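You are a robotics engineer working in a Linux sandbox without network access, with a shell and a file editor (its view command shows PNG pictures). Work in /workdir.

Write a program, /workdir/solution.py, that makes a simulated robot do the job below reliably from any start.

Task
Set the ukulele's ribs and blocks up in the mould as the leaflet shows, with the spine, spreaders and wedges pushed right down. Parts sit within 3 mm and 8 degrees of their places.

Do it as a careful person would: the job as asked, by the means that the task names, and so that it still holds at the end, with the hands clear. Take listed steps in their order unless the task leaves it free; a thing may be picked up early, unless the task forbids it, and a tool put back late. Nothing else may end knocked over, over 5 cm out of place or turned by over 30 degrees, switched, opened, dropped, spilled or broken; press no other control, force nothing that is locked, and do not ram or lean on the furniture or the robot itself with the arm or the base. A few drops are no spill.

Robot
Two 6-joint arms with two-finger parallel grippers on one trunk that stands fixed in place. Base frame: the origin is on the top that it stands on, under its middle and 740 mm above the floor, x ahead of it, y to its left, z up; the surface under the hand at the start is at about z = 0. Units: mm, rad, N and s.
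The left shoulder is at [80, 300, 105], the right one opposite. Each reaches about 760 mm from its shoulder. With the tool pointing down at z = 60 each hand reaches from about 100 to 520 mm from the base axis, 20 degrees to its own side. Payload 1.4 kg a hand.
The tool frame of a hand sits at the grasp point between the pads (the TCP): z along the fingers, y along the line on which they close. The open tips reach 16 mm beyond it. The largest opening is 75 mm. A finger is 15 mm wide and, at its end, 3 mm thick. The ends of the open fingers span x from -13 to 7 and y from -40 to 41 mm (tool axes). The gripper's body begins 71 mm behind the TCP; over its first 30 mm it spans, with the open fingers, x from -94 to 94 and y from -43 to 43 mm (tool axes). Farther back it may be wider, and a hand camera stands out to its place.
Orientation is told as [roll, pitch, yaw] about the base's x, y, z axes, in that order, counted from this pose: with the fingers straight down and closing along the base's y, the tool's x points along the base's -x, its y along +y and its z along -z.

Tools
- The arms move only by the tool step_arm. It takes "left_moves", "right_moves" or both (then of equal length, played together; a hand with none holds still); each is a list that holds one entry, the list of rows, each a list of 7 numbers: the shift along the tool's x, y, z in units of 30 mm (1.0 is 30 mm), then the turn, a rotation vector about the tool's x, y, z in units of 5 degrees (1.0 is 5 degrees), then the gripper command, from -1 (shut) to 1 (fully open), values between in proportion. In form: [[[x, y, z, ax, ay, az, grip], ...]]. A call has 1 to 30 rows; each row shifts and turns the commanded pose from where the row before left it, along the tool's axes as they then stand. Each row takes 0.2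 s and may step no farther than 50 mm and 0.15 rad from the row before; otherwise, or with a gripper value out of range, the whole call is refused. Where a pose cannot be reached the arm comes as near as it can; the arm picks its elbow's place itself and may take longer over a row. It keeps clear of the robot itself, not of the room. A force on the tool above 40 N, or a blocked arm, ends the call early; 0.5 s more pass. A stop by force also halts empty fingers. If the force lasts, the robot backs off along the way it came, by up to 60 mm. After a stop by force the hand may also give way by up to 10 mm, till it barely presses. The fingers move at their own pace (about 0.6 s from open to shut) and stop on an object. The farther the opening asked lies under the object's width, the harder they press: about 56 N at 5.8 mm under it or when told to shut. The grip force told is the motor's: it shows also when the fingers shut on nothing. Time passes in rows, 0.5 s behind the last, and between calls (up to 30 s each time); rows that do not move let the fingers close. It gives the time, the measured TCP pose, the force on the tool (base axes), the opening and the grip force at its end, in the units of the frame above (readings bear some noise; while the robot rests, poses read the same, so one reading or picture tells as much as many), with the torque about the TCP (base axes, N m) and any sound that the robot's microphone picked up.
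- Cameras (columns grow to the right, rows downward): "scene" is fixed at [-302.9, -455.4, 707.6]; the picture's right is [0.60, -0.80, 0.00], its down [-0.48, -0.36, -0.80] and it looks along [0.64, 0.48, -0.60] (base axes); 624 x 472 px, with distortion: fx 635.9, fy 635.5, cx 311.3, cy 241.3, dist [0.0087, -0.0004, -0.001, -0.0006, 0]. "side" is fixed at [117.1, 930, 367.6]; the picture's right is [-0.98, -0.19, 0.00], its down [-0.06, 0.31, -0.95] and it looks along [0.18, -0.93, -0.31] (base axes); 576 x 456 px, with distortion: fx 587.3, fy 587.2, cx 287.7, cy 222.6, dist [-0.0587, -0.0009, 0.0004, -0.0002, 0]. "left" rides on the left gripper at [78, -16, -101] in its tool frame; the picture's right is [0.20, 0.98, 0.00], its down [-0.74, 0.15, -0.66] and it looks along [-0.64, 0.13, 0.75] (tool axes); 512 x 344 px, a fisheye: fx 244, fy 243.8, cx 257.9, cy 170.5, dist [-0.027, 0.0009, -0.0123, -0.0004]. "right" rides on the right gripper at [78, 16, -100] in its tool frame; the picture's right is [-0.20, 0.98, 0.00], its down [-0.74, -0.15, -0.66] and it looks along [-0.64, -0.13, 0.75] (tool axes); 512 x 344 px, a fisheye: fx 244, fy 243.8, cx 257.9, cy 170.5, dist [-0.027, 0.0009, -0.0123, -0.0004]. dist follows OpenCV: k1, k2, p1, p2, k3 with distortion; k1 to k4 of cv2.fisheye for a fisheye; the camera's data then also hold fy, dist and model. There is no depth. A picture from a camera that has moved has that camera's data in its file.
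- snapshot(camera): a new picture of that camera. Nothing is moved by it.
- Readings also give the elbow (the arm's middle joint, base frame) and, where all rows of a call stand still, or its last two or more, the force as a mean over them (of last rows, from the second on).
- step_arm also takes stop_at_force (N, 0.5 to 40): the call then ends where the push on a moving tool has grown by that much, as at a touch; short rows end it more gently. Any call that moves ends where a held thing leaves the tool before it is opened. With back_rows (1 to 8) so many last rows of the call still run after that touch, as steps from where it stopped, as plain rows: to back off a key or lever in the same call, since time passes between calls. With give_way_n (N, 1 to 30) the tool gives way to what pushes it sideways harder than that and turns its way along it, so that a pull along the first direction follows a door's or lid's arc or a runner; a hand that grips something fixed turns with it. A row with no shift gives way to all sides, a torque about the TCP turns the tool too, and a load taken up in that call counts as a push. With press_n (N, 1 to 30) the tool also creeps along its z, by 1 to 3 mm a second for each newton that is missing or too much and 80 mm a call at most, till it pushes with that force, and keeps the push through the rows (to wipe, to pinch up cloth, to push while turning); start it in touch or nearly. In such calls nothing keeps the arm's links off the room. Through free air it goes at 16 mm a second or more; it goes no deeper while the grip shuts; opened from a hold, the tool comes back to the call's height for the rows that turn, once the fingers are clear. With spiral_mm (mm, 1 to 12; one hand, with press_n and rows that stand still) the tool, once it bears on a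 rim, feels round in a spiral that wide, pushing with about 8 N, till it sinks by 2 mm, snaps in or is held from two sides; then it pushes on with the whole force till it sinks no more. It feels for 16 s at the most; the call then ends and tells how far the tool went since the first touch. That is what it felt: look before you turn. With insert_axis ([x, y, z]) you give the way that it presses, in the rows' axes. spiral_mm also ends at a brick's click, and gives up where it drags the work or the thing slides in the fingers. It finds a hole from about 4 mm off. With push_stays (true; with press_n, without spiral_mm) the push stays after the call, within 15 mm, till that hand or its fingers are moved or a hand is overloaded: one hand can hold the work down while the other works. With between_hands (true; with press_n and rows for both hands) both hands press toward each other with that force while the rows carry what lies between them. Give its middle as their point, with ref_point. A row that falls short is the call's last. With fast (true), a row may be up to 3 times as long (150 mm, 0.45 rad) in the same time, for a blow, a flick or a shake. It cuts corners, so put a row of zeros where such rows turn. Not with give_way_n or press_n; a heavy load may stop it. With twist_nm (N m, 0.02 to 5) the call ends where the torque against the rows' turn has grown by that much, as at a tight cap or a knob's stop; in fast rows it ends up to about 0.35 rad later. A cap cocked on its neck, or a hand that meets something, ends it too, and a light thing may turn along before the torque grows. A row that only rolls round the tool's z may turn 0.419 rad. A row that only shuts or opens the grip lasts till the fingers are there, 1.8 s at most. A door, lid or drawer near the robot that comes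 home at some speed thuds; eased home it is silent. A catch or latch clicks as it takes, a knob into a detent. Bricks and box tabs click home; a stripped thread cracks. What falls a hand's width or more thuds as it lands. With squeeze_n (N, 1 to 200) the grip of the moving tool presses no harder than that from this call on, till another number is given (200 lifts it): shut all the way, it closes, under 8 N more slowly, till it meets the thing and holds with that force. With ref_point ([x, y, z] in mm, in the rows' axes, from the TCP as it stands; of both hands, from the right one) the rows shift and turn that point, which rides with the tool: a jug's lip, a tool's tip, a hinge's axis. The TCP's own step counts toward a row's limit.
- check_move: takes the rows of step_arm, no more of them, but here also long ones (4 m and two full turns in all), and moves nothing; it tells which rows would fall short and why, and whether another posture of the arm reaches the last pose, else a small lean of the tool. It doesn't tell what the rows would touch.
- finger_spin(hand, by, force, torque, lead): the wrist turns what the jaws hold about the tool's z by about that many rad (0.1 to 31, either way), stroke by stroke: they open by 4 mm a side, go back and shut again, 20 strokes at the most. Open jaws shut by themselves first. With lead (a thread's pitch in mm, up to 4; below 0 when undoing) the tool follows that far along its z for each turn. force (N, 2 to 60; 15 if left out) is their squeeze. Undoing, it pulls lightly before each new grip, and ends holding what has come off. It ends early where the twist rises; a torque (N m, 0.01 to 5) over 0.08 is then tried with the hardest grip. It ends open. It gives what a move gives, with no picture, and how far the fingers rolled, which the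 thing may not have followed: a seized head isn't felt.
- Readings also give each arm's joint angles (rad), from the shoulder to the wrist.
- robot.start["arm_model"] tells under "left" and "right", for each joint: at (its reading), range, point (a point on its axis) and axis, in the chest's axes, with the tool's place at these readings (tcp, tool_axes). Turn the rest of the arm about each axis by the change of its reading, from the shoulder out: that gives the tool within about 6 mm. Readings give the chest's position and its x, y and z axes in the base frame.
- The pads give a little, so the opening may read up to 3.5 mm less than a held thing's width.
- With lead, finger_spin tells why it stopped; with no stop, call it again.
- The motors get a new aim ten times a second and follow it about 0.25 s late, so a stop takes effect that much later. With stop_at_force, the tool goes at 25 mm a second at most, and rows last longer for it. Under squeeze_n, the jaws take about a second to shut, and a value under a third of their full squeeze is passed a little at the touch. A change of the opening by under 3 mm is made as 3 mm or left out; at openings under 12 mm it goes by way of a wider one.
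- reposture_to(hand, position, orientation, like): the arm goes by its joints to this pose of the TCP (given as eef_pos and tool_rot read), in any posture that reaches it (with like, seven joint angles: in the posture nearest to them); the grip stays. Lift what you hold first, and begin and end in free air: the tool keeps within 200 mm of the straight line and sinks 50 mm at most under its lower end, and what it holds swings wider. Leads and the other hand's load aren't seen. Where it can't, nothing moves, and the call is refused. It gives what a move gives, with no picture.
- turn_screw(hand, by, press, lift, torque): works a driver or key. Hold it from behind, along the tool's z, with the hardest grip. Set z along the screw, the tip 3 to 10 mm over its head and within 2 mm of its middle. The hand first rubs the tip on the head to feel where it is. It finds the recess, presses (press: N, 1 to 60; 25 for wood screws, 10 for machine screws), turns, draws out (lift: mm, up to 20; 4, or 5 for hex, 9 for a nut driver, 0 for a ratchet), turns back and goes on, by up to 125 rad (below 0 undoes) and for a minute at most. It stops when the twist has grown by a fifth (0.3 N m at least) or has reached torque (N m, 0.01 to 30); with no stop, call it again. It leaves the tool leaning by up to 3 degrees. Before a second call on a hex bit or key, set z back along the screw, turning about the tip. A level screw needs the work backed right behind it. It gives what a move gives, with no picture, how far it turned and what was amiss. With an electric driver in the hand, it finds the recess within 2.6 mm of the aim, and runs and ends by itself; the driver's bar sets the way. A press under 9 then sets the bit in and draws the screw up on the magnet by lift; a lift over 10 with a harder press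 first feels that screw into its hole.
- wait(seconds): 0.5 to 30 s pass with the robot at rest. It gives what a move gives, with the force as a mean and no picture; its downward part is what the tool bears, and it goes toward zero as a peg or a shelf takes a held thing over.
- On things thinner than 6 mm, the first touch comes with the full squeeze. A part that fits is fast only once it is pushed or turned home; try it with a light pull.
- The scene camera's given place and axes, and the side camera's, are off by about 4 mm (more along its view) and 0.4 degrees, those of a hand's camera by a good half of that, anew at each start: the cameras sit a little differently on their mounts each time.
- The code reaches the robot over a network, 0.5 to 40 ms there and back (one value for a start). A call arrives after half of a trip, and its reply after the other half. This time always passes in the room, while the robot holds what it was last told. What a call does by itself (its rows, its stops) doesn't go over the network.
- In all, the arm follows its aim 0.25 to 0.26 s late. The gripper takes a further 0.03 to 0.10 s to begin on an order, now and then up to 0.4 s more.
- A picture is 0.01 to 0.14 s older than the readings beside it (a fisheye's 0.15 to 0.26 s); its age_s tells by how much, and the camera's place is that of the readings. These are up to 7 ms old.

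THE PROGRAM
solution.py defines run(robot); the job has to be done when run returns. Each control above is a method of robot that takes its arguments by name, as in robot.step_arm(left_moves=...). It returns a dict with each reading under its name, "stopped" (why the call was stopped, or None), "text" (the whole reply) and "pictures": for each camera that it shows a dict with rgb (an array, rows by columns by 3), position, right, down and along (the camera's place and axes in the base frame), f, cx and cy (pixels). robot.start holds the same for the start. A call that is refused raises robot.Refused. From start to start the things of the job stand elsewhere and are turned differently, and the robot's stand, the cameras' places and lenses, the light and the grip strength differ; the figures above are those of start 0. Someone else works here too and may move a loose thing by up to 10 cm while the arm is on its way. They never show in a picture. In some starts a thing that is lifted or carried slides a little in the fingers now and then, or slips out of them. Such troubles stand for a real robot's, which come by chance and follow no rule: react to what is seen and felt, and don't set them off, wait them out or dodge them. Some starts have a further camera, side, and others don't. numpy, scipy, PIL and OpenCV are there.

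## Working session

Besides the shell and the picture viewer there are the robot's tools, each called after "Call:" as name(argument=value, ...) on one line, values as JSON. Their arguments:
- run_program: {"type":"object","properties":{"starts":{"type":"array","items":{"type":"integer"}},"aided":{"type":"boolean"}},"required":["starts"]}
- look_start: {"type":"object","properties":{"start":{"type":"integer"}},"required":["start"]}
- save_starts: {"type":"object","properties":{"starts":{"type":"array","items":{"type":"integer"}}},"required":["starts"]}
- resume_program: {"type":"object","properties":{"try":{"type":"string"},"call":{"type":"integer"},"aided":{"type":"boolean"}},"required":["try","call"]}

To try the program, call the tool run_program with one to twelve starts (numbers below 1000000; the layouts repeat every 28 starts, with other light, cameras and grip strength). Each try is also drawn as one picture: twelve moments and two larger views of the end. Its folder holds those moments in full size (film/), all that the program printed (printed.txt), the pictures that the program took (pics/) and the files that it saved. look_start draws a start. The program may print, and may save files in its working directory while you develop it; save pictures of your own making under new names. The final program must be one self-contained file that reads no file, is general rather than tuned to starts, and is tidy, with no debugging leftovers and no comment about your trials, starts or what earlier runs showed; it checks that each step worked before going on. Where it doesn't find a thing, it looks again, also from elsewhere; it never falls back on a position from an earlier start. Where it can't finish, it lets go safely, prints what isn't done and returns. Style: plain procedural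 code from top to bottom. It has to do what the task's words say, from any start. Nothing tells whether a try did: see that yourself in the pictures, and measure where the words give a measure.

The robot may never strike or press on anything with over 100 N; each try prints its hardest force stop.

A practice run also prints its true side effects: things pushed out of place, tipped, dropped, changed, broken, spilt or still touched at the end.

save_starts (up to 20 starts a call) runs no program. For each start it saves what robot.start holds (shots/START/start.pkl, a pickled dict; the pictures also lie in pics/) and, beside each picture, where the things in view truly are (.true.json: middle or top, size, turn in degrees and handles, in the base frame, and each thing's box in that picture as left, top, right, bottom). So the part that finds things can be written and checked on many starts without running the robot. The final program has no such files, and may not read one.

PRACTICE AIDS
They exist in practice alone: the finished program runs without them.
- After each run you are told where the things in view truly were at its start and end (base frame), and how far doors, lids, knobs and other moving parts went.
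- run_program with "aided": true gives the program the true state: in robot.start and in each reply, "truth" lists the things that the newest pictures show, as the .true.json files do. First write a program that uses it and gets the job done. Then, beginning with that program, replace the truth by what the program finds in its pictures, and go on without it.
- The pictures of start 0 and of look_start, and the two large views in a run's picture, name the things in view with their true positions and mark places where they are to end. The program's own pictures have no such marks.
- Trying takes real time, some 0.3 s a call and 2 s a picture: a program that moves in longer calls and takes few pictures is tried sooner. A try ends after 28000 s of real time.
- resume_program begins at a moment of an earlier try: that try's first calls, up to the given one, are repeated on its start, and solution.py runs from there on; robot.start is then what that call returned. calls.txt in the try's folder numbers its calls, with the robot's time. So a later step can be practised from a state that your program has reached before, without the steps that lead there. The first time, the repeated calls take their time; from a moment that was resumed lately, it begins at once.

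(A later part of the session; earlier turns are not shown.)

```bash
cd /workdir; cat src/30_vision.py src/40_arm.py
```

```text
# ---------------------------------------------------------------------------------------------
# Vision: shapes are fitted to the edges in the pictures
# ---------------------------------------------------------------------------------------------

# Brightness, two colour differences, and a redness that pale wood and the mat lack.
CHANNELS = np.array([[0.33, 0.34, 0.33], [1.0, -1.0, 0.0], [0.0, 0.7, -0.7],
                     [1.0, -1.64, 0.68]], np.float32)
FISHEYE_RADIUS = 250
NARROWING = (4.0, 3.0, 2.0, 1.5, 1.0, 0.8)
DIRECTIONS = 12


def camera_pose(picture):
    axes = np.column_stack([picture["right"], picture["down"], picture["along"]])
    return frame(Rotation.from_matrix(axes).as_matrix(), picture["position"])


def new_view(picture, pose):
    height, width = picture["rgb"].shape[:2]
    usable = np.zeros((height, width), np.uint8)
    usable[3:-3, 3:-3] = 1
    lens = {key: picture[key] for key in ("f", "fy", "cx", "cy", "dist", "model")}
    if lens["model"] == "fisheye":
        rows, columns = np.indices(usable.shape)
        usable[np.hypot(columns - lens["cx"], rows - lens["cy"]) > FISHEYE_RADIUS] = 0
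    colours = np.ascontiguousarray(picture["rgb"].astype(np.float32) @ CHANNELS.T)
    return SimpleNamespace(colours=colours, usable=usable, lens=lens, pose=pose, robot=[])


def to_pixels(lens, points):
    """Where points, given in the camera's frame, lie in its picture."""
    x, y, z = np.moveaxis(points, -1, 0)
    k = lens["dist"]
    if lens["model"] == "fisheye":
        radius = np.hypot(x, y) + 1e-9
        angle = np.arctan2(radius, z)
        square = np.minimum(angle ** 2, 1.7)
        scale = angle * np.polyval([*k[::-1], 1], square) / radius
        u, v = x * scale, y * scale
    else:
        x, y = x / np.maximum(z, 1), y / np.maximum(z, 1)
        square = np.minimum(x * x + y * y, 1.0)
        scale = np.polyval([k[4], k[1], k[0], 1], square)
        u = x * scale + 2 * k[2] * x * y + k[3] * (square + 2 * x * x)
        v = y * scale + 2 * k[3] * x * y + k[2] * (square + 2 * y * y)
    return np.stack([lens["f"] * u + lens["cx"], lens["fy"] * v + lens["cy"]], -1)


def project(view, points):
    return to_pixels(view.lens, (points - view.pose[:3, 3]) @ view.pose[:3, :3])


def at_pixels(image, pixels):
    """The image's values at the pixels; pixels outside it take those of its border."""
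    column = np.clip(np.round(pixels[..., 0]), 0, image.shape[1] - 1).astype(int)
    row = np.clip(np.round(pixels[..., 1]), 0, image.shape[0] - 1).astype(int)
    return image[row, column]


def mask_gripper(view, mount, opening):
    """Mark what the hand hides from its own camera."""
    covered = np.zeros_like(view.usable)
    for corners in gripper_pieces(opening)[:-2]:
        points = np.linspace(corners[:, None], corners, 5).reshape(-1, 3)
        pixels = to_pixels(view.lens, apply(inverse(mount), points))
        cv2.fillConvexPoly(covered, cv2.convexHull(np.round(pixels).astype(np.int32)), 1)
    rail = np.linspace([7.5, -58, -62], [7.5, 58, -62], 12)
    pixels = np.round(to_pixels(view.lens, apply(inverse(mount), rail))).astype(np.int32)
    cv2.fillPoly(covered, [np.vstack([pixels, pixels[[-1, 0]] + [0, 300]]).astype(np.int32)], 1)
    view.usable[cv2.dilate(covered, np.ones((7, 7), np.uint8)) > 0] = 0


def hidden(points, eye, faces):
    """Which points lie behind one of the faces, or far behind one and just beside it."""
    corners, rays = (faces - eye).astype(np.float32), (points - eye).astype(np.float32)
    normals = unit(np.cross(corners[:, 2] - corners[:, 0], corners[:, 3] - corners[:, 1]))
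    distance = (normals * corners[:, 0]).sum(1)
    facing = np.sign(distance)[:, None]
    depth = rays @ (normals * facing).T - np.abs(distance)
    behind, margin, rays = depth > 0.3, np.float32(-0.011) * (depth > 7), unit(rays)
    for k in range(4):
        behind &= rays @ (unit(np.cross(corners[:, k], corners[:, k - 3])) * facing).T >= margin
    middles = unit(unit(corners).mean(1))
    behind &= rays @ middles.T > (unit(corners) * middles[:, None]).sum(-1).min(1) - 0.002
    return behind.any(1)


def visible_edges(view, shape, pose, blockers):
    """The indices of the shape's edge points that the view can show."""
    points, eye = apply(pose, shape.points), view.pose[:3, 3]
    facing = np.einsum("ijk,ik->ij", shape.red_side @ pose[:3, :3].T, points - eye)
    index = np.flatnonzero((at_pixels(view.usable, project(view, points)) > 0)
                           & (facing[:, 0] * facing[:, 1] <= 0))
    faces = np.vstack([apply(pose, shape.faces), *blockers, *view.robot])
    return index[~hidden(points[index], eye, faces)]


def match_edges(view, shape, pose, index, sigma):
    """For edge points: their pixels, normals, the offset and weight of the edge found there,
    and how many pixels each stands for (at most one)."""
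    points = apply(pose, shape.points[index])
    pixels = project(view, points)
    tangents = project(view, points + shape.tangents[index] @ pose[:3, :3].T) - pixels
    share = np.minimum(1, norm(tangents, axis=1))
    tangents = unit(tangents)
    normals = tangents[:, ::-1] * [1, -1]
    reach = max(3, 2.5 * sigma) + 1
    offsets = np.arange(-reach, reach + 0.1, 0.5)
    spots = pixels[:, None] + offsets[:, None] * normals[:, None]
    left, middle, right = (
        cv2.remap(view.colours, (spots + aside * tangents[:, None]).astype(np.float32), None,
                  cv2.INTER_CUBIC, borderMode=cv2.BORDER_REPLICATE) for aside in (-1.2, 0, 1.2))
    profile = (left + middle + right) / 3
    slope, lengthwise = profile[:, 2:] - profile[:, :-2], (right - left)[:, 2:-2] / 2.4
    inward = project(view, points + shape.red_side[index].sum(1) @ pose[:3, :3].T) - pixels
    red = shape.red_side[index].any((1, 2))[:, None]
    reddening = np.maximum(0, 2 * slope[..., 3] * np.sign((inward * normals).sum(1))[:, None])
    slope = np.where(red, reddening, norm(slope[..., :3], axis=-1))
    lengthwise = np.where(red, 2 * lengthwise[..., 3], norm(lengthwise[..., :3], axis=-1))
    before, peak, after = slope[:, :-2], slope[:, 1:-1], slope[:, 2:]
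    places = offsets[2:-2] + 0.25 * (before - after) / np.minimum(before - 2 * peak + after, -1e-6)
    faint = 0.04 * (np.abs(profile[:, 2:-2, 0]) + 25)
    weights = peak ** 2 / (peak ** 2 + faint ** 2 + 12 * lengthwise ** 2)
    weights *= np.exp(-0.5 * np.minimum((places / sigma) ** 2, 50))
    weights *= (peak >= before) & (peak > after)
    best = (np.arange(len(index)), weights.argmax(1))
    return pixels, normals, np.where(weights[best] > 0, places[best], 0), weights[best], share


def fit(views, shape, expected, spread, pivot=None, blockers=(), sigmas=NARROWING, first=None):
    """Fit a shape's pose to the views.

    It may differ from the expected pose by about spread (three shifts and three turns, or the
    root of their covariance) along the axes of pivot. The result has the pose, its covariance,
    the number of edge points in view, and as its quality the share of them that lie on an edge.
    """
    pivot = expected if pivot is None else pivot
    spread = np.diag(spread) if np.ndim(spread) == 1 else spread
    pose, local = expected if first is None else first, inverse(pivot) @ expected
    scaled = np.linalg.pinv(spread) @ untwist(inverse(pivot) @ pose @ inverse(local))
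    for round_, sigma in enumerate(sigmas):
        if round_ % 3 == 0:
            shown = [visible_edges(view, shape, pose, blockers) for view in views]
        normal, gradient, found, count = np.eye(6), -scaled, 0.0, 0.0
        for view, index in zip(views, shown):
            if len(index) == 0:
                continue
            pixels, normals, offsets, weights, share = match_edges(view, shape, pose, index, sigma)
            points = apply(pose, shape.points[index])
            moved = project(view, points + 0.1 * pivot[:3, :3].T[:, None]) - pixels
            by_shift = (moved * normals).sum(-1).T / 0.1
            levers = apply(inverse(pivot), points)
            slope = np.hstack([by_shift, np.cross(levers, by_shift)]) @ spread
            trust = weights * share / (1 + sigma ** 2)
            normal += slope.T @ (slope * trust[:, None])
            gradient += slope.T @ (trust * offsets)
            found, count = found + weights @ share, count + share.sum()
        scaled = scaled + np.linalg.solve(normal, gradient)
        pose = pivot @ twist(spread @ scaled) @ local
    return SimpleNamespace(pose=pose, quality=found / (count + 5), count=count,
                           covariance=spread @ inverse(normal) @ spread.T, surprise=norm(scaled))


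def edge_maps(colours, usable, blur):
    """For each of the directions, how much of an edge runs that way at each pixel."""
    smooth = cv2.GaussianBlur(colours[..., :3], (0, 0), 0.8)
    gain = 100 / 8 / (smooth[..., 0] + 25)
    dx, dy = (cv2.Sobel(smooth, -1, *order) for order in ((1, 0), (0, 1)))
    xx, xy, yy = ((a * b).sum(-1) * gain ** 2 for a, b in ((dx, dx), (dx, dy), (dy, dy)))
    strength = (xx + yy) / (xx + yy + 12) * usable
    xx, xy, yy = (value / (xx + yy + 1e-3) for value in (xx, xy, yy))
    maps = []
    for angle in np.arange(DIRECTIONS) * np.pi / DIRECTIONS:
        sine, cosine = float(np.sin(angle)), float(np.cos(angle))
        across = np.square(sine ** 2 * xx - 2 * sine * cosine * xy + cosine ** 2 * yy)
        response = cv2.dilate(across * across * across * strength, np.ones((3, 3), np.uint8))
        maps.append(cv2.GaussianBlur(response, (0, 0), blur))
    return np.array(maps)


def direction_bins(tangents):
    angle = np.arctan2(tangents[..., 1], tangents[..., 0])
    return np.round(angle / np.pi * DIRECTIONS).astype(int) % DIRECTIONS


def likeliest_poses(view, shape, expected, spread, pivot, blockers=(), count=3):
    """Out of many poses within the spread, the few that put most of the shape on edges."""
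    maps = np.moveaxis(edge_maps(view.colours, view.usable, 2.0), 0, -1)
    index = visible_edges(view, shape, expected, blockers)
    index = index[::len(index) // 150 + 1]
    spread = np.diag(spread) if np.ndim(spread) == 1 else spread
    points = apply(inverse(pivot) @ expected, shape.points[index])
    ahead = apply(expected, shape.points[index] + shape.tangents[index])
    bins = direction_bins(project(view, ahead) - project(view, apply(pivot, points)))
    chance, kept = np.random.default_rng(0), np.zeros((1, 6))
    for width in (1.3, 0.5, 0.25, 0.12):
        draws = np.resize(kept, (2500, 6)) + width * chance.normal(size=(2500, 6))
        poses = inverse(view.pose) @ pivot @ twist(draws @ spread.T)
        responses = at_pixels(maps, to_pixels(view.lens, apply(poses, points)))
        scores = responses[:, np.arange(len(bins)), bins].sum(1) - 0.1 * (draws ** 2).sum(1)
        kept = draws[np.argsort(-scores)[:40]]
    return pivot @ twist(kept[:count * 5:5] @ spread.T) @ inverse(pivot) @ expected


def fit_widely(view, shape, expected, spread, pivot, blockers=(), good=0.6):
    """Fit a shape; where it does not lock on at once, search the whole spread first."""
    best = fit([view], shape, expected, spread, pivot, blockers)
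    if best.quality < good and best.count > 10:
        for first in likeliest_poses(view, shape, expected, spread, pivot, blockers):
            found = fit([view], shape, expected, spread, pivot, blockers, (5, 4, *NARROWING), first)
            best = max(best, found, key=lambda result: result.quality)
    return best


def uncovered(view, faces):
    """The view's usable pixels, without those that show one of the faces."""
    usable = view.usable.copy()
    corners = np.linspace(faces, np.roll(faces, -1, 1), 6, False, axis=2).reshape(len(faces), -1, 3)
    ahead = (unit(corners - view.pose[:3, 3]) @ view.pose[:3, Z]).min(1) > -0.1
    for outline in np.round(project(view, corners[ahead])).astype(np.int32):
        cv2.fillPoly(usable, [outline], 0)
    return cv2.erode(usable, np.ones((5, 5), np.uint8))


def plan_edges(views, z, area, known=()):
    """Edge maps, 3 mm a cell, of the plane at height z as the views show it beside the known."""
    low, high = area
    xs, ys = (np.arange(a, b, 1.5) for a, b in zip(low, low + (high - low) // 3 * 3 - 0.1))
    grid = np.stack(np.broadcast_arrays(xs, ys[:, None], z), -1).astype(np.float32)
    total, seen = 0, 0
    for view in views:
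        pixels = project(view, grid).astype(np.float32)
        usable = uncovered(view, np.vstack(known)) if len(known) else view.usable
        usable = at_pixels(usable, pixels)
        steep = np.clip(3 * unit(view.pose[:3, 3] - grid[::2, ::2])[..., Z] - 1, 0, 1)
        weight = (usable[::2, ::2] * steep).astype(np.float32)
        colours = cv2.remap(view.colours, pixels, None, cv2.INTER_LINEAR)
        total, seen = total + weight * edge_maps(colours, usable, 1.2)[:, ::2, ::2], seen + weight
    return (total + 0.1) / (seen + 1)


def search_plan(layers, low, count):
    """The likeliest poses on the table of a shape; a layer has edge maps and their outline."""
    samples = []
    for maps, outline in layers:
        size = sum(norm(np.diff(line, axis=0), axis=1).sum() for line in outline)
        pieces = [along(line, min(size / 50, norm(np.ptp(line, axis=0)) / 4)) for line in outline]
        samples.append((maps, *(np.vstack(half) for half in zip(*pieces))))
    radius = max(norm(points[:, :2], axis=1).max() for _, points, _ in samples)
    margin = int(radius / 3) + 2
    samples = [(np.pad(maps, ((0, 0), (margin, margin), (margin, margin))), *rest)
               for maps, *rest in samples]
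    height, width = layers[0][0].shape[1:]
    best, best_yaw = np.zeros((2, height, width), np.float32)
    for yaw in np.arange(0, 2 * np.pi, min(0.13, 4 / radius)):
        turn, score = spin(Z, yaw), np.zeros_like(best)
        for maps, points, tangents in samples:
            cells = np.round(apply(turn, points) / 3).astype(int) + margin
            for (column, row, _), k in zip(cells, direction_bins(apply(turn, tangents))):
                score += maps[k, row:row + height, column:column + width]
        best_yaw[score > best] = yaw
        best = np.maximum(best, score)
    poses = []
    for _ in range(count):
        row, column = np.unravel_index(best.argmax(), best.shape)
        poses.append(shift(*(low + 3 * np.array([column, row]))) @ spin(Z, best_yaw[row, column]))
        cv2.circle(best, (int(column), int(row)), 4, 0, -1)
    return poses
# ---------------------------------------------------------------------------------------------
# The arms: kinematics, and what the pictures teach about their errors
# ---------------------------------------------------------------------------------------------

SHOULDER = (20.0, 105.0)
UPPER_ARM = 264.0
FOREARM = (-60.0, 245.0)
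WRIST = 74.0
WRIST_TO_TOOL = (44.0, 0.0, 166.3)
DOWN = np.diag([-1.0, 1.0, -1.0, 1.0])
READY = np.array([0.0, 0.1, 1.6, 1.2, 0.0, 0.0])
STIFFNESS = np.array([75, 70, 75, 9, 9.5, 9.5]) * 1000
AXES = (Z, Y, Y, Y, X, Z)
HAND_BALLS = np.array([[96, 0, -106, 9], [-49, 0, -110, 50], [-12, 30, -45, 30],
                       [-12, -30, -45, 30]])
SURELY_FREE, LIKELY_FREE = 45.0, 32.0
FRICTION = np.array([8, 20, 16, 18, 18, 14]) / 1000

# The errors of an arm, six numbers a row: where its base stands, then for each joint its
# offset, gain, backlash and sag, and last how the tool sits on the wrist.
ERROR_MEAN = np.zeros((6, 6))
ERROR_MEAN[2:5] = np.array([[-4, -2, -3, -4, -7, -3], [4, 1.5, 1.2, 3.5, 4.5, 12],
                            [0, 3, 8, 5, 4, 0]]) / 1000
ERROR_SPREAD = np.array([
    [12, 12, 1.5, 0.002, 0.002, 0.03],
    [0.04] * 6,
    [0.006] * 6,
    [0.001, 0.001, 0.001, 0.0015, 0.0015, 0.004],
    [0, 0.007, 0.007, 0.007, 0.007, 0],
    [1, 1, 1, 0.005, 0.005, 0.005]])
ARM_NOISE = np.array([0.8, 0.8, 0.8, 0.004, 0.004, 0.008])


def links(arm, joints):
    """The frames of the six joints and of the tool in the base frame, as the motors tell."""
    joints = np.moveaxis(joints, -1, 0)
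    steps = [shift(*arm.foot) @ spin(Z, joints[0]),
             shift(SHOULDER[0], 0, SHOULDER[1]) @ spin(Y, joints[1]),
             shift(z=UPPER_ARM) @ spin(Y, joints[2]),
             shift(FOREARM[0], 0, FOREARM[1]) @ spin(Y, joints[3]),
             shift(z=WRIST) @ spin(X, joints[4]),
             spin(Z, joints[5]),
             shift(*WRIST_TO_TOOL)]
    return list(itertools.accumulate(steps, np.matmul))


def solve_joints(arm, pose):
    """The joint angles for a tool pose in the base frame; NaN where it is too far."""
    wrist = (pose @ inverse(shift(*WRIST_TO_TOOL)))[..., :3, 3] - arm.foot
    swing = np.arctan2(wrist[..., Y], wrist[..., X])
    upright = spin(Z, -swing) @ pose
    pitch = np.arctan2(upright[..., X, Z], upright[..., Z, Z]) % (2 * np.pi)
    bend = -np.arcsin(np.clip(upright[..., Y, Z], -1, 1))
    rolled = spin(X, -bend) @ spin(Y, -pitch) @ upright
    roll = np.arctan2(rolled[..., Y, X], rolled[..., X, X])
    out = np.hypot(wrist[..., X], wrist[..., Y]) - SHOULDER[0] - WRIST * np.sin(pitch)
    up = wrist[..., Z] - SHOULDER[1] - WRIST * np.cos(pitch)
    forearm = np.hypot(*FOREARM)
    cosine = (out ** 2 + up ** 2 - UPPER_ARM ** 2 - forearm ** 2) / (2 * UPPER_ARM * forearm)
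    fold = np.arccos(np.where(np.abs(cosine) <= 1, cosine, np.nan))
    lift = np.arctan2(out, up) - np.arctan2(forearm * np.sin(fold), UPPER_ARM + forearm * cosine)
    elbow = fold - np.arctan2(*FOREARM)
    return np.stack([swing, lift, elbow, pitch - lift - elbow, bend, roll], -1)


def joint_room(arm, joints):
    """How far the nearest joint is from its limit; below zero where out of reach."""
    room = np.minimum(joints - arm.limits[:, 0], arm.limits[:, 1] - joints).min(-1)
    return np.nan_to_num(room, nan=-1.0)


def body_room(arm, joints):
    """Roughly how much nearer the robot lets the hand come to its upper arm, foot and trunk."""
    frames = links(arm, joints)
    balls = apply(frames[-1], HAND_BALLS[:, :3])
    rooms = []
    for pose, length, radius in ((frames[1] @ shift(-24), UPPER_ARM, 55), (frames[0], 95, 67),
                                 (np.eye(4), 90, 60), (np.eye(4), 600, 30)):
        near = (balls - pose[..., None, :3, 3]) @ pose[..., :3, :3]
        near[..., Z] -= np.clip(near[..., Z], 0, length)
        rooms.append((norm(near, axis=-1) - HAND_BALLS[:, 3]).min(-1) - radius)
    return np.nan_to_num(np.min(rooms, 0), nan=-np.inf)


def gravity_load(arm, joints):
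    """The lever of the hand's weight about each joint, in units of 300 mm."""
    frames = links(arm, joints)
    hand = frames[-1] @ shift(-WRIST_TO_TOOL[X], 0, -100)
    return np.stack([np.cross(hand[..., :3, 3] - joint[..., :3, 3], joint[..., :3, axis])[..., Z]
                     for joint, axis in zip(frames, AXES)], -1) / 300


def friction_gain(arm, joints):
    """The shoulder's friction grows with its load."""
    gain = np.ones(np.shape(joints))
    gain[..., 1] = np.maximum(0.4, gravity_load(arm, joints)[..., 1])
    return gain


def joint_errors(arm, joints, slack, errors):
    return (errors[1] + errors[2] * (joints - READY) - errors[3] * slack
            + errors[4] * gravity_load(arm, joints))


def tool_pose(arm, joints, slack=0.0, errors=None):
    """Where the tool truly is at these readings, in the mould's frame."""
    errors = arm.errors if errors is None else errors
    true_joints = joints + joint_errors(arm, joints, slack, errors)
    return arm.base @ twist(errors[0]) @ links(arm, true_joints)[-1] @ twist(errors[5])


def joints_for(arm, pose):
    """The readings at which the tool truly has this pose."""
    errors = arm.errors
    in_base = inverse(arm.base @ twist(errors[0])) @ pose @ inverse(twist(errors[5]))
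    true_joints = solve_joints(arm, in_base)
    return true_joints - joint_errors(arm, true_joints - errors[1], 0.0, errors)


def deflection(arm, joints, force, point):
    """By how much the commands must lead the soft joints to exert a force at a point."""
    frames = arm.base @ np.array(links(arm, joints)[:6])
    moments = np.cross(point - frames[:, :3, 3], force)
    return (moments * frames[np.arange(6), :3, AXES]).sum(1) / STIFFNESS


def calibrate(arm):
    """Fit the arm's errors to all poses that its camera has measured."""
    joints, slack, seen, weights = (np.array(column) for column in zip(*arm.sightings))

    def misfit(scaled):
        errors = ERROR_MEAN + ERROR_SPREAD * scaled.reshape(6, 6)
        off = untwist(inverse(seen) @ tool_pose(arm, joints, slack, errors))
        return (weights @ off[..., None])[..., 0]

    scaled = ((arm.errors - ERROR_MEAN) / (ERROR_SPREAD + 1e-12)).ravel()
    for _ in range(3 if len(joints) < 10 else 1):
        residual = misfit(scaled)
        slope = np.stack([(misfit(scaled + 0.01 * step) - residual) / 0.01
                          for step in np.eye(36)], -1)
        trust = 1 / np.sqrt(1 + (residual ** 2).sum(1) / (30 if len(joints) >= 6 else np.inf))
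        slope = (slope * trust[:, None, None]).reshape(-1, 36)
        residual = (residual * trust[:, None]).ravel()
        normal = slope.T @ slope + np.eye(36)
        scaled = scaled - np.linalg.solve(normal, slope.T @ residual + scaled)
    arm.errors = ERROR_MEAN + ERROR_SPREAD * scaled.reshape(6, 6)
    arm.doubt = inverse(normal)


def tool_spread(arm, joints, slack):
    """The root of the covariance of the tool's pose, in its own axes, at these readings."""
    nudged = arm.errors + 0.01 * ERROR_SPREAD * np.eye(36).reshape(36, 6, 6)
    poses = np.array([tool_pose(arm, joints, slack, errors) for errors in nudged])
    slope = untwist(inverse(tool_pose(arm, joints, slack)) @ poses) / 0.01
    return np.linalg.cholesky(slope.T @ arm.doubt @ slope + np.diag(ARM_NOISE ** 2))


def read_pose(reply, name):
    turn = Rotation.from_euler("xyz", reply[name + "_tool_rot"]).as_matrix()
    return frame(turn, reply[name + "_eef_pos"]) @ DOWN


def new_arm(start, name):
    model = start["arm_model"][name]
    side = 1 if name == "left" else -1
    ranges = np.array(model["range"])[[0, 1, 3, 4, 5, 6]]
    ranges[4] -= np.pi / 2
    ranges[[0, 4, 5]] *= -side
    foot = np.add(model["point"][0], start["chest position"]) * [1, 1, 0]
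    arm = SimpleNamespace(
        name=name, side=side, foot=foot, limits=np.sort(ranges), base=np.eye(4),
        errors=ERROR_MEAN.copy(), doubt=np.eye(36), sightings=[], command=read_pose(start, name),
        lag=np.array([-FRICTION, FRICTION]), slack=np.zeros(6), grip=1.0,
        opening=start[name + "_opening"],
        held=None, in_hand=None, parked=False, adrift=False, trim=np.eye(4), lead=np.zeros(6))
    arm.joints = solve_joints(arm, arm.command)
    arm.mount = inverse(arm.command) @ camera_pose(start["pictures"][name])
    return arm
```

```bash
cd /workdir; cat src/50_motion.py src/60_looking.py src/65_finding.py
```

```text
# ---------------------------------------------------------------------------------------------
# Moving without touching anything
# ---------------------------------------------------------------------------------------------

PARKED = np.array([1.1, -0.55, 2.05, 1.25, 0.0, 0.0])
TRAVEL_MARGIN = 14.0
ABOVE_PARTS = 100.0
FAR = 40.0
WORK_AREA_SIDE = 490.0


def where_is(arm):
    return tool_pose(arm, arm.joints, arm.slack) @ arm.trim


def present_command(arm):
    return solve_joints(arm, arm.command)


def other_arm(job, arm):
    return job.arms[job.arms[0] is arm]


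def grip_value(opening):
    return float(np.clip(2 * opening / WIDEST - 1, -1, 1))


def rows_through(arm, poses):
    """The rows that take the commanded pose through these poses."""
    steps = untwist(inverse(np.array([arm.command, *poses[:-1]])) @ poses)
    return [[*(step[:3] / 30).tolist(), *(np.degrees(step[3:]) / 5).tolist(), arm.grip]
            for step in steps]


def send(job, arm, commands):
    """Command these joint angles, one a row, take in the readings, and say if all was in reach."""
    stops = [arm.command, *links(arm, np.array(commands))[-1]]
    poses = np.vstack([between(a, b, 28.0) for a, b in zip(stops, stops[1:])])
    for first in range(0, len(poses), 30):
        batch = poses[first:first + 30]
        try:
            job.reply = job.robot.step_arm(**{arm.name + "_moves": [rows_through(arm, batch)]})
        except job.robot.Refused as refusal:
            raise Setback(f"the robot refused a move: {refusal}") from None
        arm.command, arm.opening = batch[-1], job.reply[arm.name + "_opening"]
        arm.joints = solve_joints(arm, read_pose(job.reply, arm.name))
        if job.reply["stopped"]:
            for each in job.arms:
                each.command, each.lead = read_pose(job.reply, each.name), np.zeros(6)
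                each.adrift = False
            raise Setback(job.reply["stopped"])
        if f"{arm.name} hand out of reach" in job.reply["text"]:
            arm.command, arm.lead, arm.adrift = read_pose(job.reply, arm.name), np.zeros(6), True
            return False
    arm.slack = np.tanh(3 * (commands[-1] - arm.joints) / FRICTION)
    return True


def restate_command(job, arm):
    """Where an arm fell short, the robot has changed its commanded pose; set it outright."""
    turn = Rotation.from_matrix((arm.command @ DOWN)[:3, :3]).as_euler("xyz")
    with contextlib.suppress(job.robot.Refused):
        job.reply = job.robot.reposture_to(
            hand=arm.name, position=arm.command[:3, 3].tolist(), orientation=turn.tolist(),
            like=list(job.reply[arm.name + "_joint angles"]))
        arm.joints, arm.adrift = solve_joints(arm, read_pose(job.reply, arm.name)), False


def crampedness(job, arm, tools):
    """A cost for how little the elbow could fold beyond these poses before the robot would keep
    the hand off its own body; infinite if it would not let the hand go there."""
    joints = joints_for(arm, tools)
    if body_room(arm, joints).min() > SURELY_FREE:
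        return 0.0
    key = joints.round(3).tobytes()
    if key not in job.verdicts:
        take_turn(job, arm)
        rows = [np.linspace(arm.joints, joints[0], len(joints) + 1, False)[1:]]
        rows += [joints + [0, 0, spare, 0, 0, 0] for spare in (0.02, 0.035, 0.05)]
        poses = links(arm, np.vstack(rows))[-1]
        reply = job.robot.check_move(**{arm.name + "_moves": [rows_through(arm, poses)]})
        short = reply.get(f"{arm.name} hand would fall short", "").split("(")[0]
        groups = {(int(row) - 1) // len(joints) for row in re.findall(r"\d+", short)}
        job.verdicts[key] = np.inf if 1 in groups else 2.0 * len(groups - {0})
    return job.verdicts[key]


def against_friction(arm, path):
    """The commands that make the joints, which trail them and have play, follow a path;
    also the way, -1, 0 or 1, that each joint goes last."""
    backlash = arm.errors[3]
    resting = arm.joints - backlash * arm.slack
    lags = arm.lag * friction_gain(arm, np.array(path))[:, None]
    command = arm.joints + np.clip(present_command(arm) - arm.lead - arm.joints, *lags[0])
    commands, ways = [], np.zeros(6, int)
    for joints, lag in zip(path, lags):
        moving = np.abs(joints - resting) > 0.0015
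        ways = np.where(moving, np.sign(joints - resting), ways)
        lead = np.where(joints > resting, lag[1] + backlash, lag[0] - backlash)
        command = np.where(moving, joints + lead, command)
        resting = np.where(moving, joints, resting)
        commands.append(command)
    return np.array(commands), ways


def follow(job, arm, path, lead=None):
    """Move along a path of readings. In free air, learn how the joints trail; in touch with
    something, let the commands run ahead by lead as well."""
    if joint_room(arm, np.array(path)).min() < 0:
        raise Setback("a pose is out of reach")
    if arm.adrift:
        restate_command(job, arm)
    free = lead is None and not arm.lead.any()
    commands, ways = against_friction(arm, path)
    commands = commands[[*range(len(path)), -1]]
    lead = np.zeros(6) if lead is None else lead
    commands += lead + np.outer(np.maximum(0, 2 - np.arange(len(commands))) / 3, arm.lead - lead)
    arm.lead = lead
    if not send(job, arm, np.clip(commands, *arm.limits.T)):
        raise Setback("the hand fell short of a pose")
    lag = (commands[-1] - arm.joints) / friction_gain(arm, arm.joints)
    for joint in np.flatnonzero(ways * free):
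        way = int(ways[joint] > 0)
        arm.lag[way, joint] += 0.5 * (lag[joint] - arm.lag[way, joint])
    arm.lag = np.clip(arm.lag, *np.multiply.outer([[-2.2, 0.3], [-0.3, 2.2]], FRICTION))


def glide(job, arm, goal, spacing=8.0):
    """Move the tool straight to a pose."""
    follow(job, arm, joints_for(arm, between(where_is(arm), goal, spacing) @ inverse(arm.trim)))


def tube(line, radius):
    centres = along(line, 15.0)[0]
    ways = unit(np.array([w for w in itertools.product((-1, 0, 1), repeat=3) if any(w)], float))
    return (centres[:, None] + radius * ways).reshape(-1, 3)


def obstacles(job, arm, ignored=()):
    """Points on all that the hand must not touch, from the lowest to the highest."""
    other = other_arm(job, arm)
    bones = [joint[:3, 3] for joint in links(other, other.joints if other.parked else
                                             PARKED * [other.side, 1, 1, 1, 1, 1])]
    robot = [tube([(0, 0, 0), (0, 0, 80)], 55), tube([(0, 0, 80), (0, 0, 400)], 28),
             tube([arm.foot, arm.foot + (0, 0, 110)], 48), tube(bones[:5], 55),
             tube(bones[4:], 90)]
    points = [apply(arm.base @ twist(arm.errors[0]), np.vstack(robot)), job.surroundings]
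    points += [apply(thing.pose, thing.shape.skin) for thing in job.things
               if thing.pose is not None and thing is not arm.held
               and not any(thing is other for other in ignored)]
    points = np.vstack(points).astype(np.float32)
    return points[points[:, Z].argsort()]


@functools.lru_cache(None)
def hand_hulls(opening):
    return [(corners, np.unique(ConvexHull(corners).equations.round(4), axis=0))
            for corners in gripper_pieces(opening)]


def clearance(points, pose, opening, load=None, enough=FAR):
    """The distance, up to enough, from the hand at this pose to the points and the table.

    load is a shape in the hand, with its pose there.
    """
    hulls = hand_hulls(round(opening))
    corners = np.vstack([piece for piece, _ in hulls])
    if load is not None:
        shape, in_hand = load
        corners = np.vstack([corners, apply(in_hand, shape.points[::4])])
    placed = apply(pose, corners)
    low, high = placed.min(0) - enough, placed.max(0) + enough
    points = points[slice(*np.searchsorted(points[:, Z], [low[Z], high[Z]]))]
    points = points[((points[:, :2] > low[:2]) & (points[:, :2] < high[:2])).all(1)]
    points = apply(inverse(pose), points)
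    least = min(enough, placed[:, Z].min())
    for piece, planes in hulls if len(points) else ():
        near = points[((points > piece.min(0) - least) & (points < piece.max(0) + least)).all(1)]
        least = (near @ planes[:, :3].T + planes[:, 3]).max(1).min(initial=least)
    if load is not None and len(points) and least > 0:
        distances = shape.tree.query(apply(inverse(in_hand), points), distance_upper_bound=least)
        least = distances[0].min(initial=least)
    return least


def joint_line(arm, start, end, spacing):
    """Readings from start (left out) to end, so that the hand goes about spacing mm a step."""
    probes = links(arm, np.linspace(start, end, 6))[-1]
    steps = untwist(inverse(probes[:-1]) @ probes[1:])
    length = np.maximum(norm(steps[:, :3], axis=1), 200 * norm(steps[:, 3:], axis=1)).max() * 5
    return np.linspace(start, end, int(length / spacing) + 2)[1:]


def raised(arm, joints):
    """These readings with the shoulder drawn back till the hand and its load are above all."""
    points = np.vstack(gripper_pieces(arm.opening))
    if arm.held is not None:
        points = np.vstack([points, apply(arm.in_hand, arm.held.shape.points)])
    options = joints - np.outer(np.arange(0, 0.5, 0.02), [0, 1, 0, 0, 0, 0])
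    high = apply(tool_pose(arm, options), points)[..., Z].min(1) > ABOVE_PARTS
    return options[high.argmax()]


def detours(arm, goal):
    """Lists of readings to pass on the way, the best first."""
    start = arm.joints
    yield [raised(arm, joints) for joints in (start, goal) if (raised(arm, joints) != joints).any()]
    yield []
    rise, unfold = np.array([0, -1, 0, 0, 0, 0]), np.array([0, 0, -1, 0, 0, 0])
    for far, way in itertools.product((0.1, 0.2, 0.35), (rise, unfold, rise + unfold)):
        yield [(start + goal) / 2 + far * way]
        yield [start + far * way, goal + far * way]
    chance = np.random.default_rng(0)
    for count in range(150):
        vias = [start, goal] if count % 2 else [start + chance.random() * (goal - start)]
        yield [via + chance.uniform(0, 0.9) * rise + chance.uniform(-0.5, 0.3) * unfold
               + chance.normal(0, 0.1, 6) for via in vias]


def find_way(job, arm, goal, points):
    load = None if arm.held is None else (arm.held.shape, arm.in_hand)
    opening = arm.opening if arm.held else (arm.grip + 1) * WIDEST / 2

    def room(pose, enough):
        return clearance(points, pose, opening, load, enough)

    ends = tool_pose(arm, np.array([arm.joints, goal]))
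    end_rooms = np.array([room(pose, TRAVEL_MARGIN) for pose in ends]) - 1
    from_body = min(LIKELY_FREE, *body_room(arm, np.array([arm.joints, goal]))) - 3
    for vias in detours(arm, goal):
        stops = [arm.joints, *vias, goal]
        path = np.vstack([joint_line(arm, a, b, 9.0) for a, b in zip(stops, stops[1:])])
        if body_room(arm, path).min() < from_body or any(joint_room(arm, v) < 0.04 for v in vias):
            continue
        poses = tool_pose(arm, path)
        from_ends = norm(poses[:, None, :3, 3] - ends[:, :3, 3], axis=-1)
        needed = np.minimum((end_rooms + 0.1 * from_ends).min(1), TRAVEL_MARGIN)
        order = np.random.default_rng(0).permutation(len(poses))
        if all(room(poses[k], TRAVEL_MARGIN) >= needed[k] for k in order):
            return stops
    return None


def travel(job, arm, goal):
    """Go to the goal readings round all that is known to be in the way."""
    if joint_room(arm, goal) < 0:
        raise Setback("a pose is out of reach")
    stops = find_way(job, arm, goal, obstacles(job, arm))
    if stops is None:
        raise Setback("there is no free way for the hand")
    arm.parked, arm.trim = False, np.eye(4)
    path = np.vstack([joint_line(arm, a, b, 24.0) for a, b in zip(stops, stops[1:])])
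    first, last = (arm.joints + path[0]) / 2, path[-2:].mean(0)
    follow(job, arm, [first, *path[:-1], last, goal])


def park(job, arm):
    if not arm.parked:
        travel(job, arm, PARKED * [arm.side, 1, 1, 1, 1, 1])
        arm.parked = True


def take_turn(job, arm):
    """Make room for this arm."""
    park(job, other_arm(job, arm))
# ---------------------------------------------------------------------------------------------
# Looking with the hand cameras
# ---------------------------------------------------------------------------------------------

SAFE_HEIGHT = 120.0
WORK_AREA = np.array([[-380.0, -450.0], [300.0, 450.0]])


def blockers(job, *ignored):
    return [apply(thing.pose, thing.shape.faces) for thing in job.things
            if thing.pose is not None and not any(thing is other for other in ignored)]


def robot_faces(job):
    """The arms' feet, upper arms and forearms as boxes."""
    boxes = [box_faces((-40, -40, 0), (40, 40, 120)), box_faces((-35, -35, -25), (35, 35, 290)),
             box_faces((-80, -30, -25), (20, 30, 240))]
    return [apply(arm.base @ twist(arm.errors[0]) @ link, box)
            for arm in job.arms for link, box in zip(links(arm, arm.joints), boxes)]


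def assembly(job):
    return [job.mould] + [part for part in job.parts if part.seated]


def snapshot(job, camera):
    return job.robot.snapshot(camera=camera)["pictures"][camera]


def calibrate_mount(arm, pictures):
    """Find where the camera truly sits on the hand from its pictures of the open fingers."""
    views = [new_view(picture, arm.mount) for picture in pictures]
    found = fit(views, fingers_shape(arm.opening), np.eye(4), [2.5] * 3 + [0.002] * 3, arm.mount,
                sigmas=(9, 7, 5, *NARROWING))
    if found.quality > 0.3:
        arm.mount = inverse(found.pose) @ arm.mount
    arm.eye = views[0]
    mask_gripper(arm.eye, arm.mount, 0.0)


def anchor(job, arm, view):
    """Place the view's camera. Where it shows the mould, that fixes it and teaches the arm."""
    tool = tool_pose(arm, view.joints, view.slack) @ view.trim
    view.pose = tool @ arm.mount
    if arm.held is not None:
        arm.held.pose = tool @ arm.in_hand
    spread = (3 if view.touching else 1.5) * tool_spread(arm, view.joints, view.slack)
    marks = assembly(job)
    found = fit_widely(view, joined(marks), np.eye(4), spread, tool, blockers(job, *marks))
    view.quality, view.count = found.quality, found.count
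    view.fixed = found.quality > 0.5 and found.count > (60 if len(arm.sightings) > 3 else 250)
    if view.fixed:
        tool = inverse(found.pose) @ tool
    if view.fixed and not view.touching:
        weight = np.linalg.cholesky(inverse(found.covariance + np.diag(ARM_NOISE ** 2))).T
        arm.sightings.append((view.joints, view.slack, tool, weight))
        calibrate(arm)
    view.tool, view.pose = tool, tool @ arm.mount
    if arm.held is not None:
        arm.held.pose = tool @ arm.in_hand


def look(job, arm, touching=False):
    """Take a picture with the hand. An arm that is touching something bends, and learns nothing."""
    view = new_view(snapshot(job, arm.name), None)
    view.joints, view.slack, view.trim, view.touching = arm.joints, arm.slack, arm.trim, touching
    view.robot = robot_faces(job)
< truncated lines 333-368 >
...      worth *= 1 - 0.8 * np.exp(-(norm(cameras[:, :3, 3] - view.pose[:3, 3], axis=1) / 110) ** 2)
    worth /= 1 + 0.03 * np.abs(joints - arm.joints).sum(1)
    if arm.held is None:
        arm.grip = -1.0
    in_the_way = obstacles(job, arm)
    free = (k for k in np.argsort(-worth)[:400]
            if worth[k] > 0 and clearance(in_the_way, cameras[k] @ inverse(arm.mount), 30) >= FAR)
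    for k in itertools.islice(free, 5):
        with contextlib.suppress(Setback):
            travel(job, arm, joints[k])
            return look(job, arm)
    raise Setback("there is no free place to look from")


def find_mould(view):
    """The mould's pose in the base frame, as one view shows it, and how well it fits."""
    shape, area = mould_shape(), np.array([[100.0, -450.0], [600.0, 450.0]])
    best = SimpleNamespace(quality=0.0)
    for pose in search_plan([(plan_edges([view], MOULD_TOP, area), shape.top)], area[0], 5):
        for flip in (0, np.pi):
            found = fit([view], shape, pose @ spin(Z, flip), (20, 20, 10, 0.05, 0.05, 0.1))
            best = max(best, found, key=lambda result: result.quality)
    return best


def fixed_views(job):
    """Pictures of the fixed cameras, placed by the mould."""
    views = []
    for camera in job.fixed_cameras:
        picture = snapshot(job, camera)
        view = new_view(picture, job.arms[0].base @ camera_pose(picture))
        view.robot = robot_faces(job)
        found = fit_widely(view, job.mould.shape, np.eye(4), (6, 6, 6, 0.01, 0.01, 0.01),
                           np.eye(4))
        view.pose = inverse(found.pose) @ view.pose
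        views += [view] * bool(found.quality > 0.45)
    return views


def locate_mould(job):
    """Tie both arms' frames to the mould, from the fixed cameras or else from the hands."""
    def pictures():
        for camera in job.fixed_cameras:
            yield snapshot(job, camera)
        for spot in itertools.product((260, 330), (0, 150, -150)):
            arm = job.arms[spot[Y] < 0]
            take_turn(job, arm)
            swing = np.arctan2(spot[Y] - arm.foot[Y], spot[X] - arm.foot[X])
            travel(job, arm, np.array([swing, -0.25, 1.6, 1.45, 0, 0]))
            yield snapshot(job, arm.name)

    best = SimpleNamespace(quality=0.0)
    for picture in pictures():
        found = find_mould(new_view(picture, camera_pose(picture)))
        best = max(best, found, key=lambda result: result.quality)
        if best.quality > 0.6:
            break
    if best.quality < 0.4:
        raise Setback("the mould was not found")
    for arm in job.arms:
        arm.base = inverse(upright(best.pose, 0))
    job.mould.pose = np.eye(4)
    fence = np.meshgrid(range(60, 400, 10), [-WORK_AREA_SIDE, WORK_AREA_SIDE], range(0, 300, 10))
    job.surroundings = np.stack(fence, -1).reshape(-1, 3)


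def locate_leaflet(job):
    """The leaflet stands behind the mould; its place matters only as an obstacle."""
    leaflet = job.leaflet
    leaflet.pose = shift(MOULD_HALF[X] + 20)
    for view in fixed_views(job)[:1]:
        spread = (10, 30, 0.5, 0.002, 0.005, 0.03)
        found = fit_widely(view, leaflet.shape, leaflet.pose, spread, leaflet.pose,
                           blockers(job, leaflet), good=1.0)
        if found.quality > 0.45:
            leaflet.pose = found.pose


def survey(job, count, area=WORK_AREA):
    """Look over an area with both hands; count is the number of views for each."""
    xs, ys = np.meshgrid(*(np.arange(low + 60, high - 40, 45) for low, high in area.T))
    spots = level(np.column_stack([xs.ravel(), ys.ravel()]), 40)
    spots = spots[(np.abs(spots[:, :2]) > MOULD_HALF).any(1)
                  & ((spots[:, X] < MOULD_HALF[X] + 20) | (np.abs(spots[:, Y]) > LEAFLET[0] / 2))]
    need, views = np.ones(len(spots)), []
    for arm in sorted(job.arms, key=lambda arm: arm.parked):
        own = []
        while len(arm.sightings) < 4:
            if len(own) == 9:
                raise Setback(f"the {arm.name} hand's camera cannot make out the mould")
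            own.append(look_at(job, arm, job.mould.shape.points[::20], earlier=own))
        mine, theirs = (norm(spots - apply(a.base, a.foot[None]), axis=1)
                        for a in (arm, other_arm(job, arm)))
        nearer = np.clip(0.5 + (theirs - mine) / 200, 0, 1)
        for k in range(len(own) + count):
            if k == len(own):
                own.append(look_at(job, arm, spots, need * nearer, own))
            need *= 1 - 0.7 * view_worth(arm, own[k].pose[None], spots)[0]
        for view in own:
            if not view.fixed:
                anchor(job, arm, view)
        views += own
    return views


def new_job(robot):
    start = robot.start
    job = SimpleNamespace(robot=robot, reply=start, surroundings=np.zeros((0, 3)),
                          chance=np.random.default_rng(0), verdicts={},
                          arms=[new_arm(start, name) for name in ("left", "right")])
    job.fixed_cameras = [camera for camera in ("scene", "side") if camera in start["pictures"]]
    job.mould = SimpleNamespace(name="mould", shape=mould_shape(), pose=None)
    job.leaflet = SimpleNamespace(name="leaflet", shape=leaflet_shape(), pose=None)
    job.parts = list_parts()
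    job.holders = [SimpleNamespace(name="wedge holder", kind="holder", shape=block_shape(*HOLDER),
                                   pose=None, last_place=None, seated=False) for _ in range(2)]
    job.things = [job.mould, job.leaflet, *job.parts, *job.holders]
    return job


def set_out(job):
    """Raise and park both arms, and learn where the cameras and the mould are."""
    for arm in job.arms:
        follow(job, arm, joint_line(arm, arm.joints, arm.joints - [0, 0.25, 0, 0, 0, 0], 20.0))
        follow(job, arm, joint_line(arm, arm.joints, np.append(arm.joints[0], PARKED[1:]), 24.0))
        calibrate_mount(arm, [job.robot.start["pictures"][arm.name], snapshot(job, arm.name)])
        arm.lookouts = lookouts(arm)
        park(job, arm)
    locate_mould(job)
    locate_leaflet(job)
# ---------------------------------------------------------------------------------------------
# Finding the parts
# ---------------------------------------------------------------------------------------------

ON_TABLE = np.array([4.0, 4.0, 0.4, 0.004, 0.004, 0.08])
IN_HOLDER = np.array([1.5, 1.5, 0.5, 0.02, 0.02, 0.06])
NEAR_LAST_SEEN = np.array([3.0, 3.0, 1.0, 0.006, 0.006, 0.04])
VIEW_DOUBT = np.array([1.5, 1.5, 1.0, 0.005, 0.005, 0.01])
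LEAST_LIKENESS = 0.36
COARSE = (4.0, 3.0, 2.0, 1.5, 1.5)
HALF_TURN = spin(Z, np.pi)


def new_part(name, kind, shape, place, crosswise=False):
    goal = shift(*place) @ spin(Z, np.pi / 2 * crosswise)
    return SimpleNamespace(name=name, kind=kind, shape=shape, goal=goal, pose=None, seated=False,
                           last_place=None, likeness=0.0, reversible=kind not in ("rib", "spine"),
                           plan=None, attempts=0)


def list_parts():
    """The parts in the leaflet's order."""
    parts = [new_part(f"{name} rib", "rib", rib_shape(side), (0, side * RIB_MIDDLE, MOULD_FLOOR))
             for name, side in (("left", 1), ("right", -1))]
    parts += [new_part(f"{name} block", "block", block_shape(width, thickness, BLOCK_HEIGHT),
                       (x, 0, GROOVE_FLOOR), True)
              for name, width, thickness, x in (("neck", 38, 17.6, 106), ("tail", 30, 16, -107))]
    parts += [new_part("spine", "spine", spine_shape(), (SPINE_MIDDLE, 0, GROOVE_FLOOR))]
    parts += [new_part(f"{name} spreader", "spreader", spreader_shape(length),
                       (SPINE_MIDDLE + x, 0, MOULD_FLOOR), True)
              for name, length, x in zip(("long", "short", "medium"), (151.5, 98, 115.4),
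                                         SPINE_NOTCHES)]
    parts += [new_part(f"{name} wedge", "wedge", wedge_shape(), (x, 0, GROOVE_FLOOR))
              for name, x in (("neck", 91.0), ("tail", -92.7))]
    return parts


def best_views(views, place, count):
    """The nearest views that have this place in the picture."""
    showing = [view for view in views if at_pixels(view.usable, project(view, place))]
    return sorted(showing, key=lambda view: norm(view.pose[:3, 3] - place))[:count]


def overlaps(job, thing, pose):
    """Whether the thing, at this pose, would stand in something that is known."""
    points = apply(pose, thing.shape.skin[::5])
    return any((other.shape.tree.query(apply(inverse(other.pose), points),
                                       distance_upper_bound=3)[0] < 3).mean() > 0.2
               for other in job.things if other.pose is not None and other is not thing)


def likeness(views, shape, pose, hiding):
    """How well the shape's edges of every direction lie on edges, from 0 to 1."""
    found, count = np.zeros((2, 3))
    for view in views:
        near = fit([view], shape, pose, VIEW_DOUBT, blockers=hiding, sigmas=(2.0, 1.5, 1.0)).pose
        index = visible_edges(view, shape, near, hiding)
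        if len(index):
            weights, share = match_edges(view, shape, near, index, 0.8)[3:]
            axis = np.abs(shape.tangents[index]).argmax(1)
            found += np.bincount(axis, weights * share, 3)
            count += np.bincount(axis, share, 3)
    return np.prod((found + 1) / (count + 6)) ** (1 / 3)


def suggestions(job, things, views, area, count):
    """Poses for the things that the edges at their tops and at their feet suggest."""
    known = blockers(job) if len(views) > 1 else ()
    maps = functools.lru_cache(None)(lambda z: plan_edges(views, z, area, known))
    for thing in things:
        top = thing.shape.top
        for pose in search_plan([(maps(top[0][0][Z]), top), (maps(0), top)], area[0], count):
            if not overlaps(job, thing, pose):
                yield thing, pose
                if thing.kind == "spine":
                    yield thing, pose @ HALF_TURN


def rate(job, thing, pose, views):
    """Fit a thing that may stand about here; give its likeness, the thing and its pose."""
    shown, hiding = best_views(views, pose[:3, 3] + [0, 0, 30], 5), blockers(job, thing)
    found = fit(shown, thing.shape, pose, ON_TABLE, blockers=hiding, sigmas=COARSE)
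    score = likeness(shown, thing.shape, found.pose, hiding) if found.quality > 0.25 else 0.0
    return score, thing, found.pose


def look_alikes(job, thing, pose):
    """The blocks or spreaders of other lengths, each laid flush with either end of this one."""
    for other in job.parts if thing.kind in ("block", "spreader") else ():
        if other.kind == thing.kind and other is not thing and not other.seated:
            longer = np.ptp(other.shape.points[:, X]) - np.ptp(thing.shape.points[:, X])
            yield from ((other, pose @ shift(end * longer / 2)) for end in (-1, 1))


def accept_clearest(job, suggested, views):
    """Give their poses to the things that fit the views best."""
    fits = sorted((rate(job, *pair, views) for pair in suggested), key=lambda found: -found[0])
    for score, thing, pose in fits:
        if score < max(0.8 * fits[0][0], LEAST_LIKENESS):
            break
        if thing.pose is None and not overlaps(job, thing, pose):
            rivals = [rate(job, *pair, views) for pair in look_alikes(job, thing, pose)]
            score, thing, pose = max([(score, thing, pose), *rivals], key=lambda found: found[0])
            if thing.pose is None or score > thing.likeness:
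                thing.pose, thing.likeness = pose, score


def unplaced(things):
    return [thing for thing in things if thing.pose is None]


def find_things(job, things, views, area):
    """Search all the views together for the things, then each by itself for the rest."""
    for groups, count in (([views], 8), ([[view] for view in views], 3)):
        while missing := unplaced(things):
            accept_clearest(job, [pair for group in groups
                                  for pair in suggestions(job, missing, group, area, count)], views)
            if len(unplaced(things)) == len(missing):
                break


def find_wedges(job, views):
    """A holder may have a wedge standing in it, either way round."""
    for holder, wedge in itertools.product(job.holders, job.parts):
        if wedge.kind == "wedge" and wedge.pose is None and holder.pose is not None:
            poses = [holder.pose @ shift(z=HOLDER_FLOOR) @ spin(Z, yaw) for yaw in (0, np.pi / 2)]
            shown = best_views(views, holder.pose[:3, 3] + [0, 0, 70], 5)
            fits = [fit(shown, wedge.shape, pose, IN_HOLDER, blockers=blockers(job))
                    for pose in poses]
            best = max(fits, key=lambda found: found.quality)
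            taken = any(part.pose is not None and norm((part.pose - best.pose)[:3, 3]) < 15
                        for part in job.parts)
            if best.quality > 0.3 and not taken:
                wedge.pose = best.pose


def find_missing(job, views, area=WORK_AREA):
    missing = [thing for thing in unplaced(job.parts + job.holders) if thing.kind != "wedge"]
    find_things(job, missing, views, area)
    find_wedges(job, views)


def look_around(job, place, count):
    """Views of the table round a place, by the nearer hand."""
    arm = min(job.arms, key=lambda arm: norm(apply(arm.base, arm.foot[None]) - place))
    spots = level(place[:2] + list(itertools.product(range(-100, 101, 25), repeat=2)), 30)
    need, views = np.exp(-(norm(spots[:, :2] - place[:2], axis=1) / 120) ** 2), []
    for _ in range(count):
        views.append(look_at(job, arm, spots, need, views))
        need *= 1 - 0.5 * view_worth(arm, views[-1].pose[None], spots)[0]
    return views


def lose(thing):
    thing.last_place, thing.pose, thing.seated = thing.pose[:3, 3], None, False


def find_again(job, thing):
    """Search for a thing round the place where it last was, and then everywhere."""
    place = thing.last_place
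    if place is not None:
        area = np.array([place[:2] - 200, place[:2] + 200])
        find_missing(job, look_around(job, place, 4), area)
    if thing.pose is None:
        views = survey(job, 6)
        for part in job.parts:
            if part.kind == thing.kind and part.pose is not None and not part.seated:
                lose(part)
        find_missing(job, views)
    if thing.pose is None:
        raise Setback(f"the {thing.name} was not found")


def check_places(job, view):
    """Make sure that the loose things in this view still stand where they stood."""
    moved = []
    for thing in job.parts + job.holders:
        if thing.pose is not None and not thing.seated:
            found = fit_widely(view, thing.shape, thing.pose, NEAR_LAST_SEEN, thing.pose,
                               blockers(job, thing), 0.3)
            if found.count > 60 and found.quality < 0.3:
                moved.append(thing)
    for thing in moved:
        lose(thing)
    if moved:
        find_again(job, moved[0])
        raise Setback(f"the {moved[0].name} was not where it had been")
```

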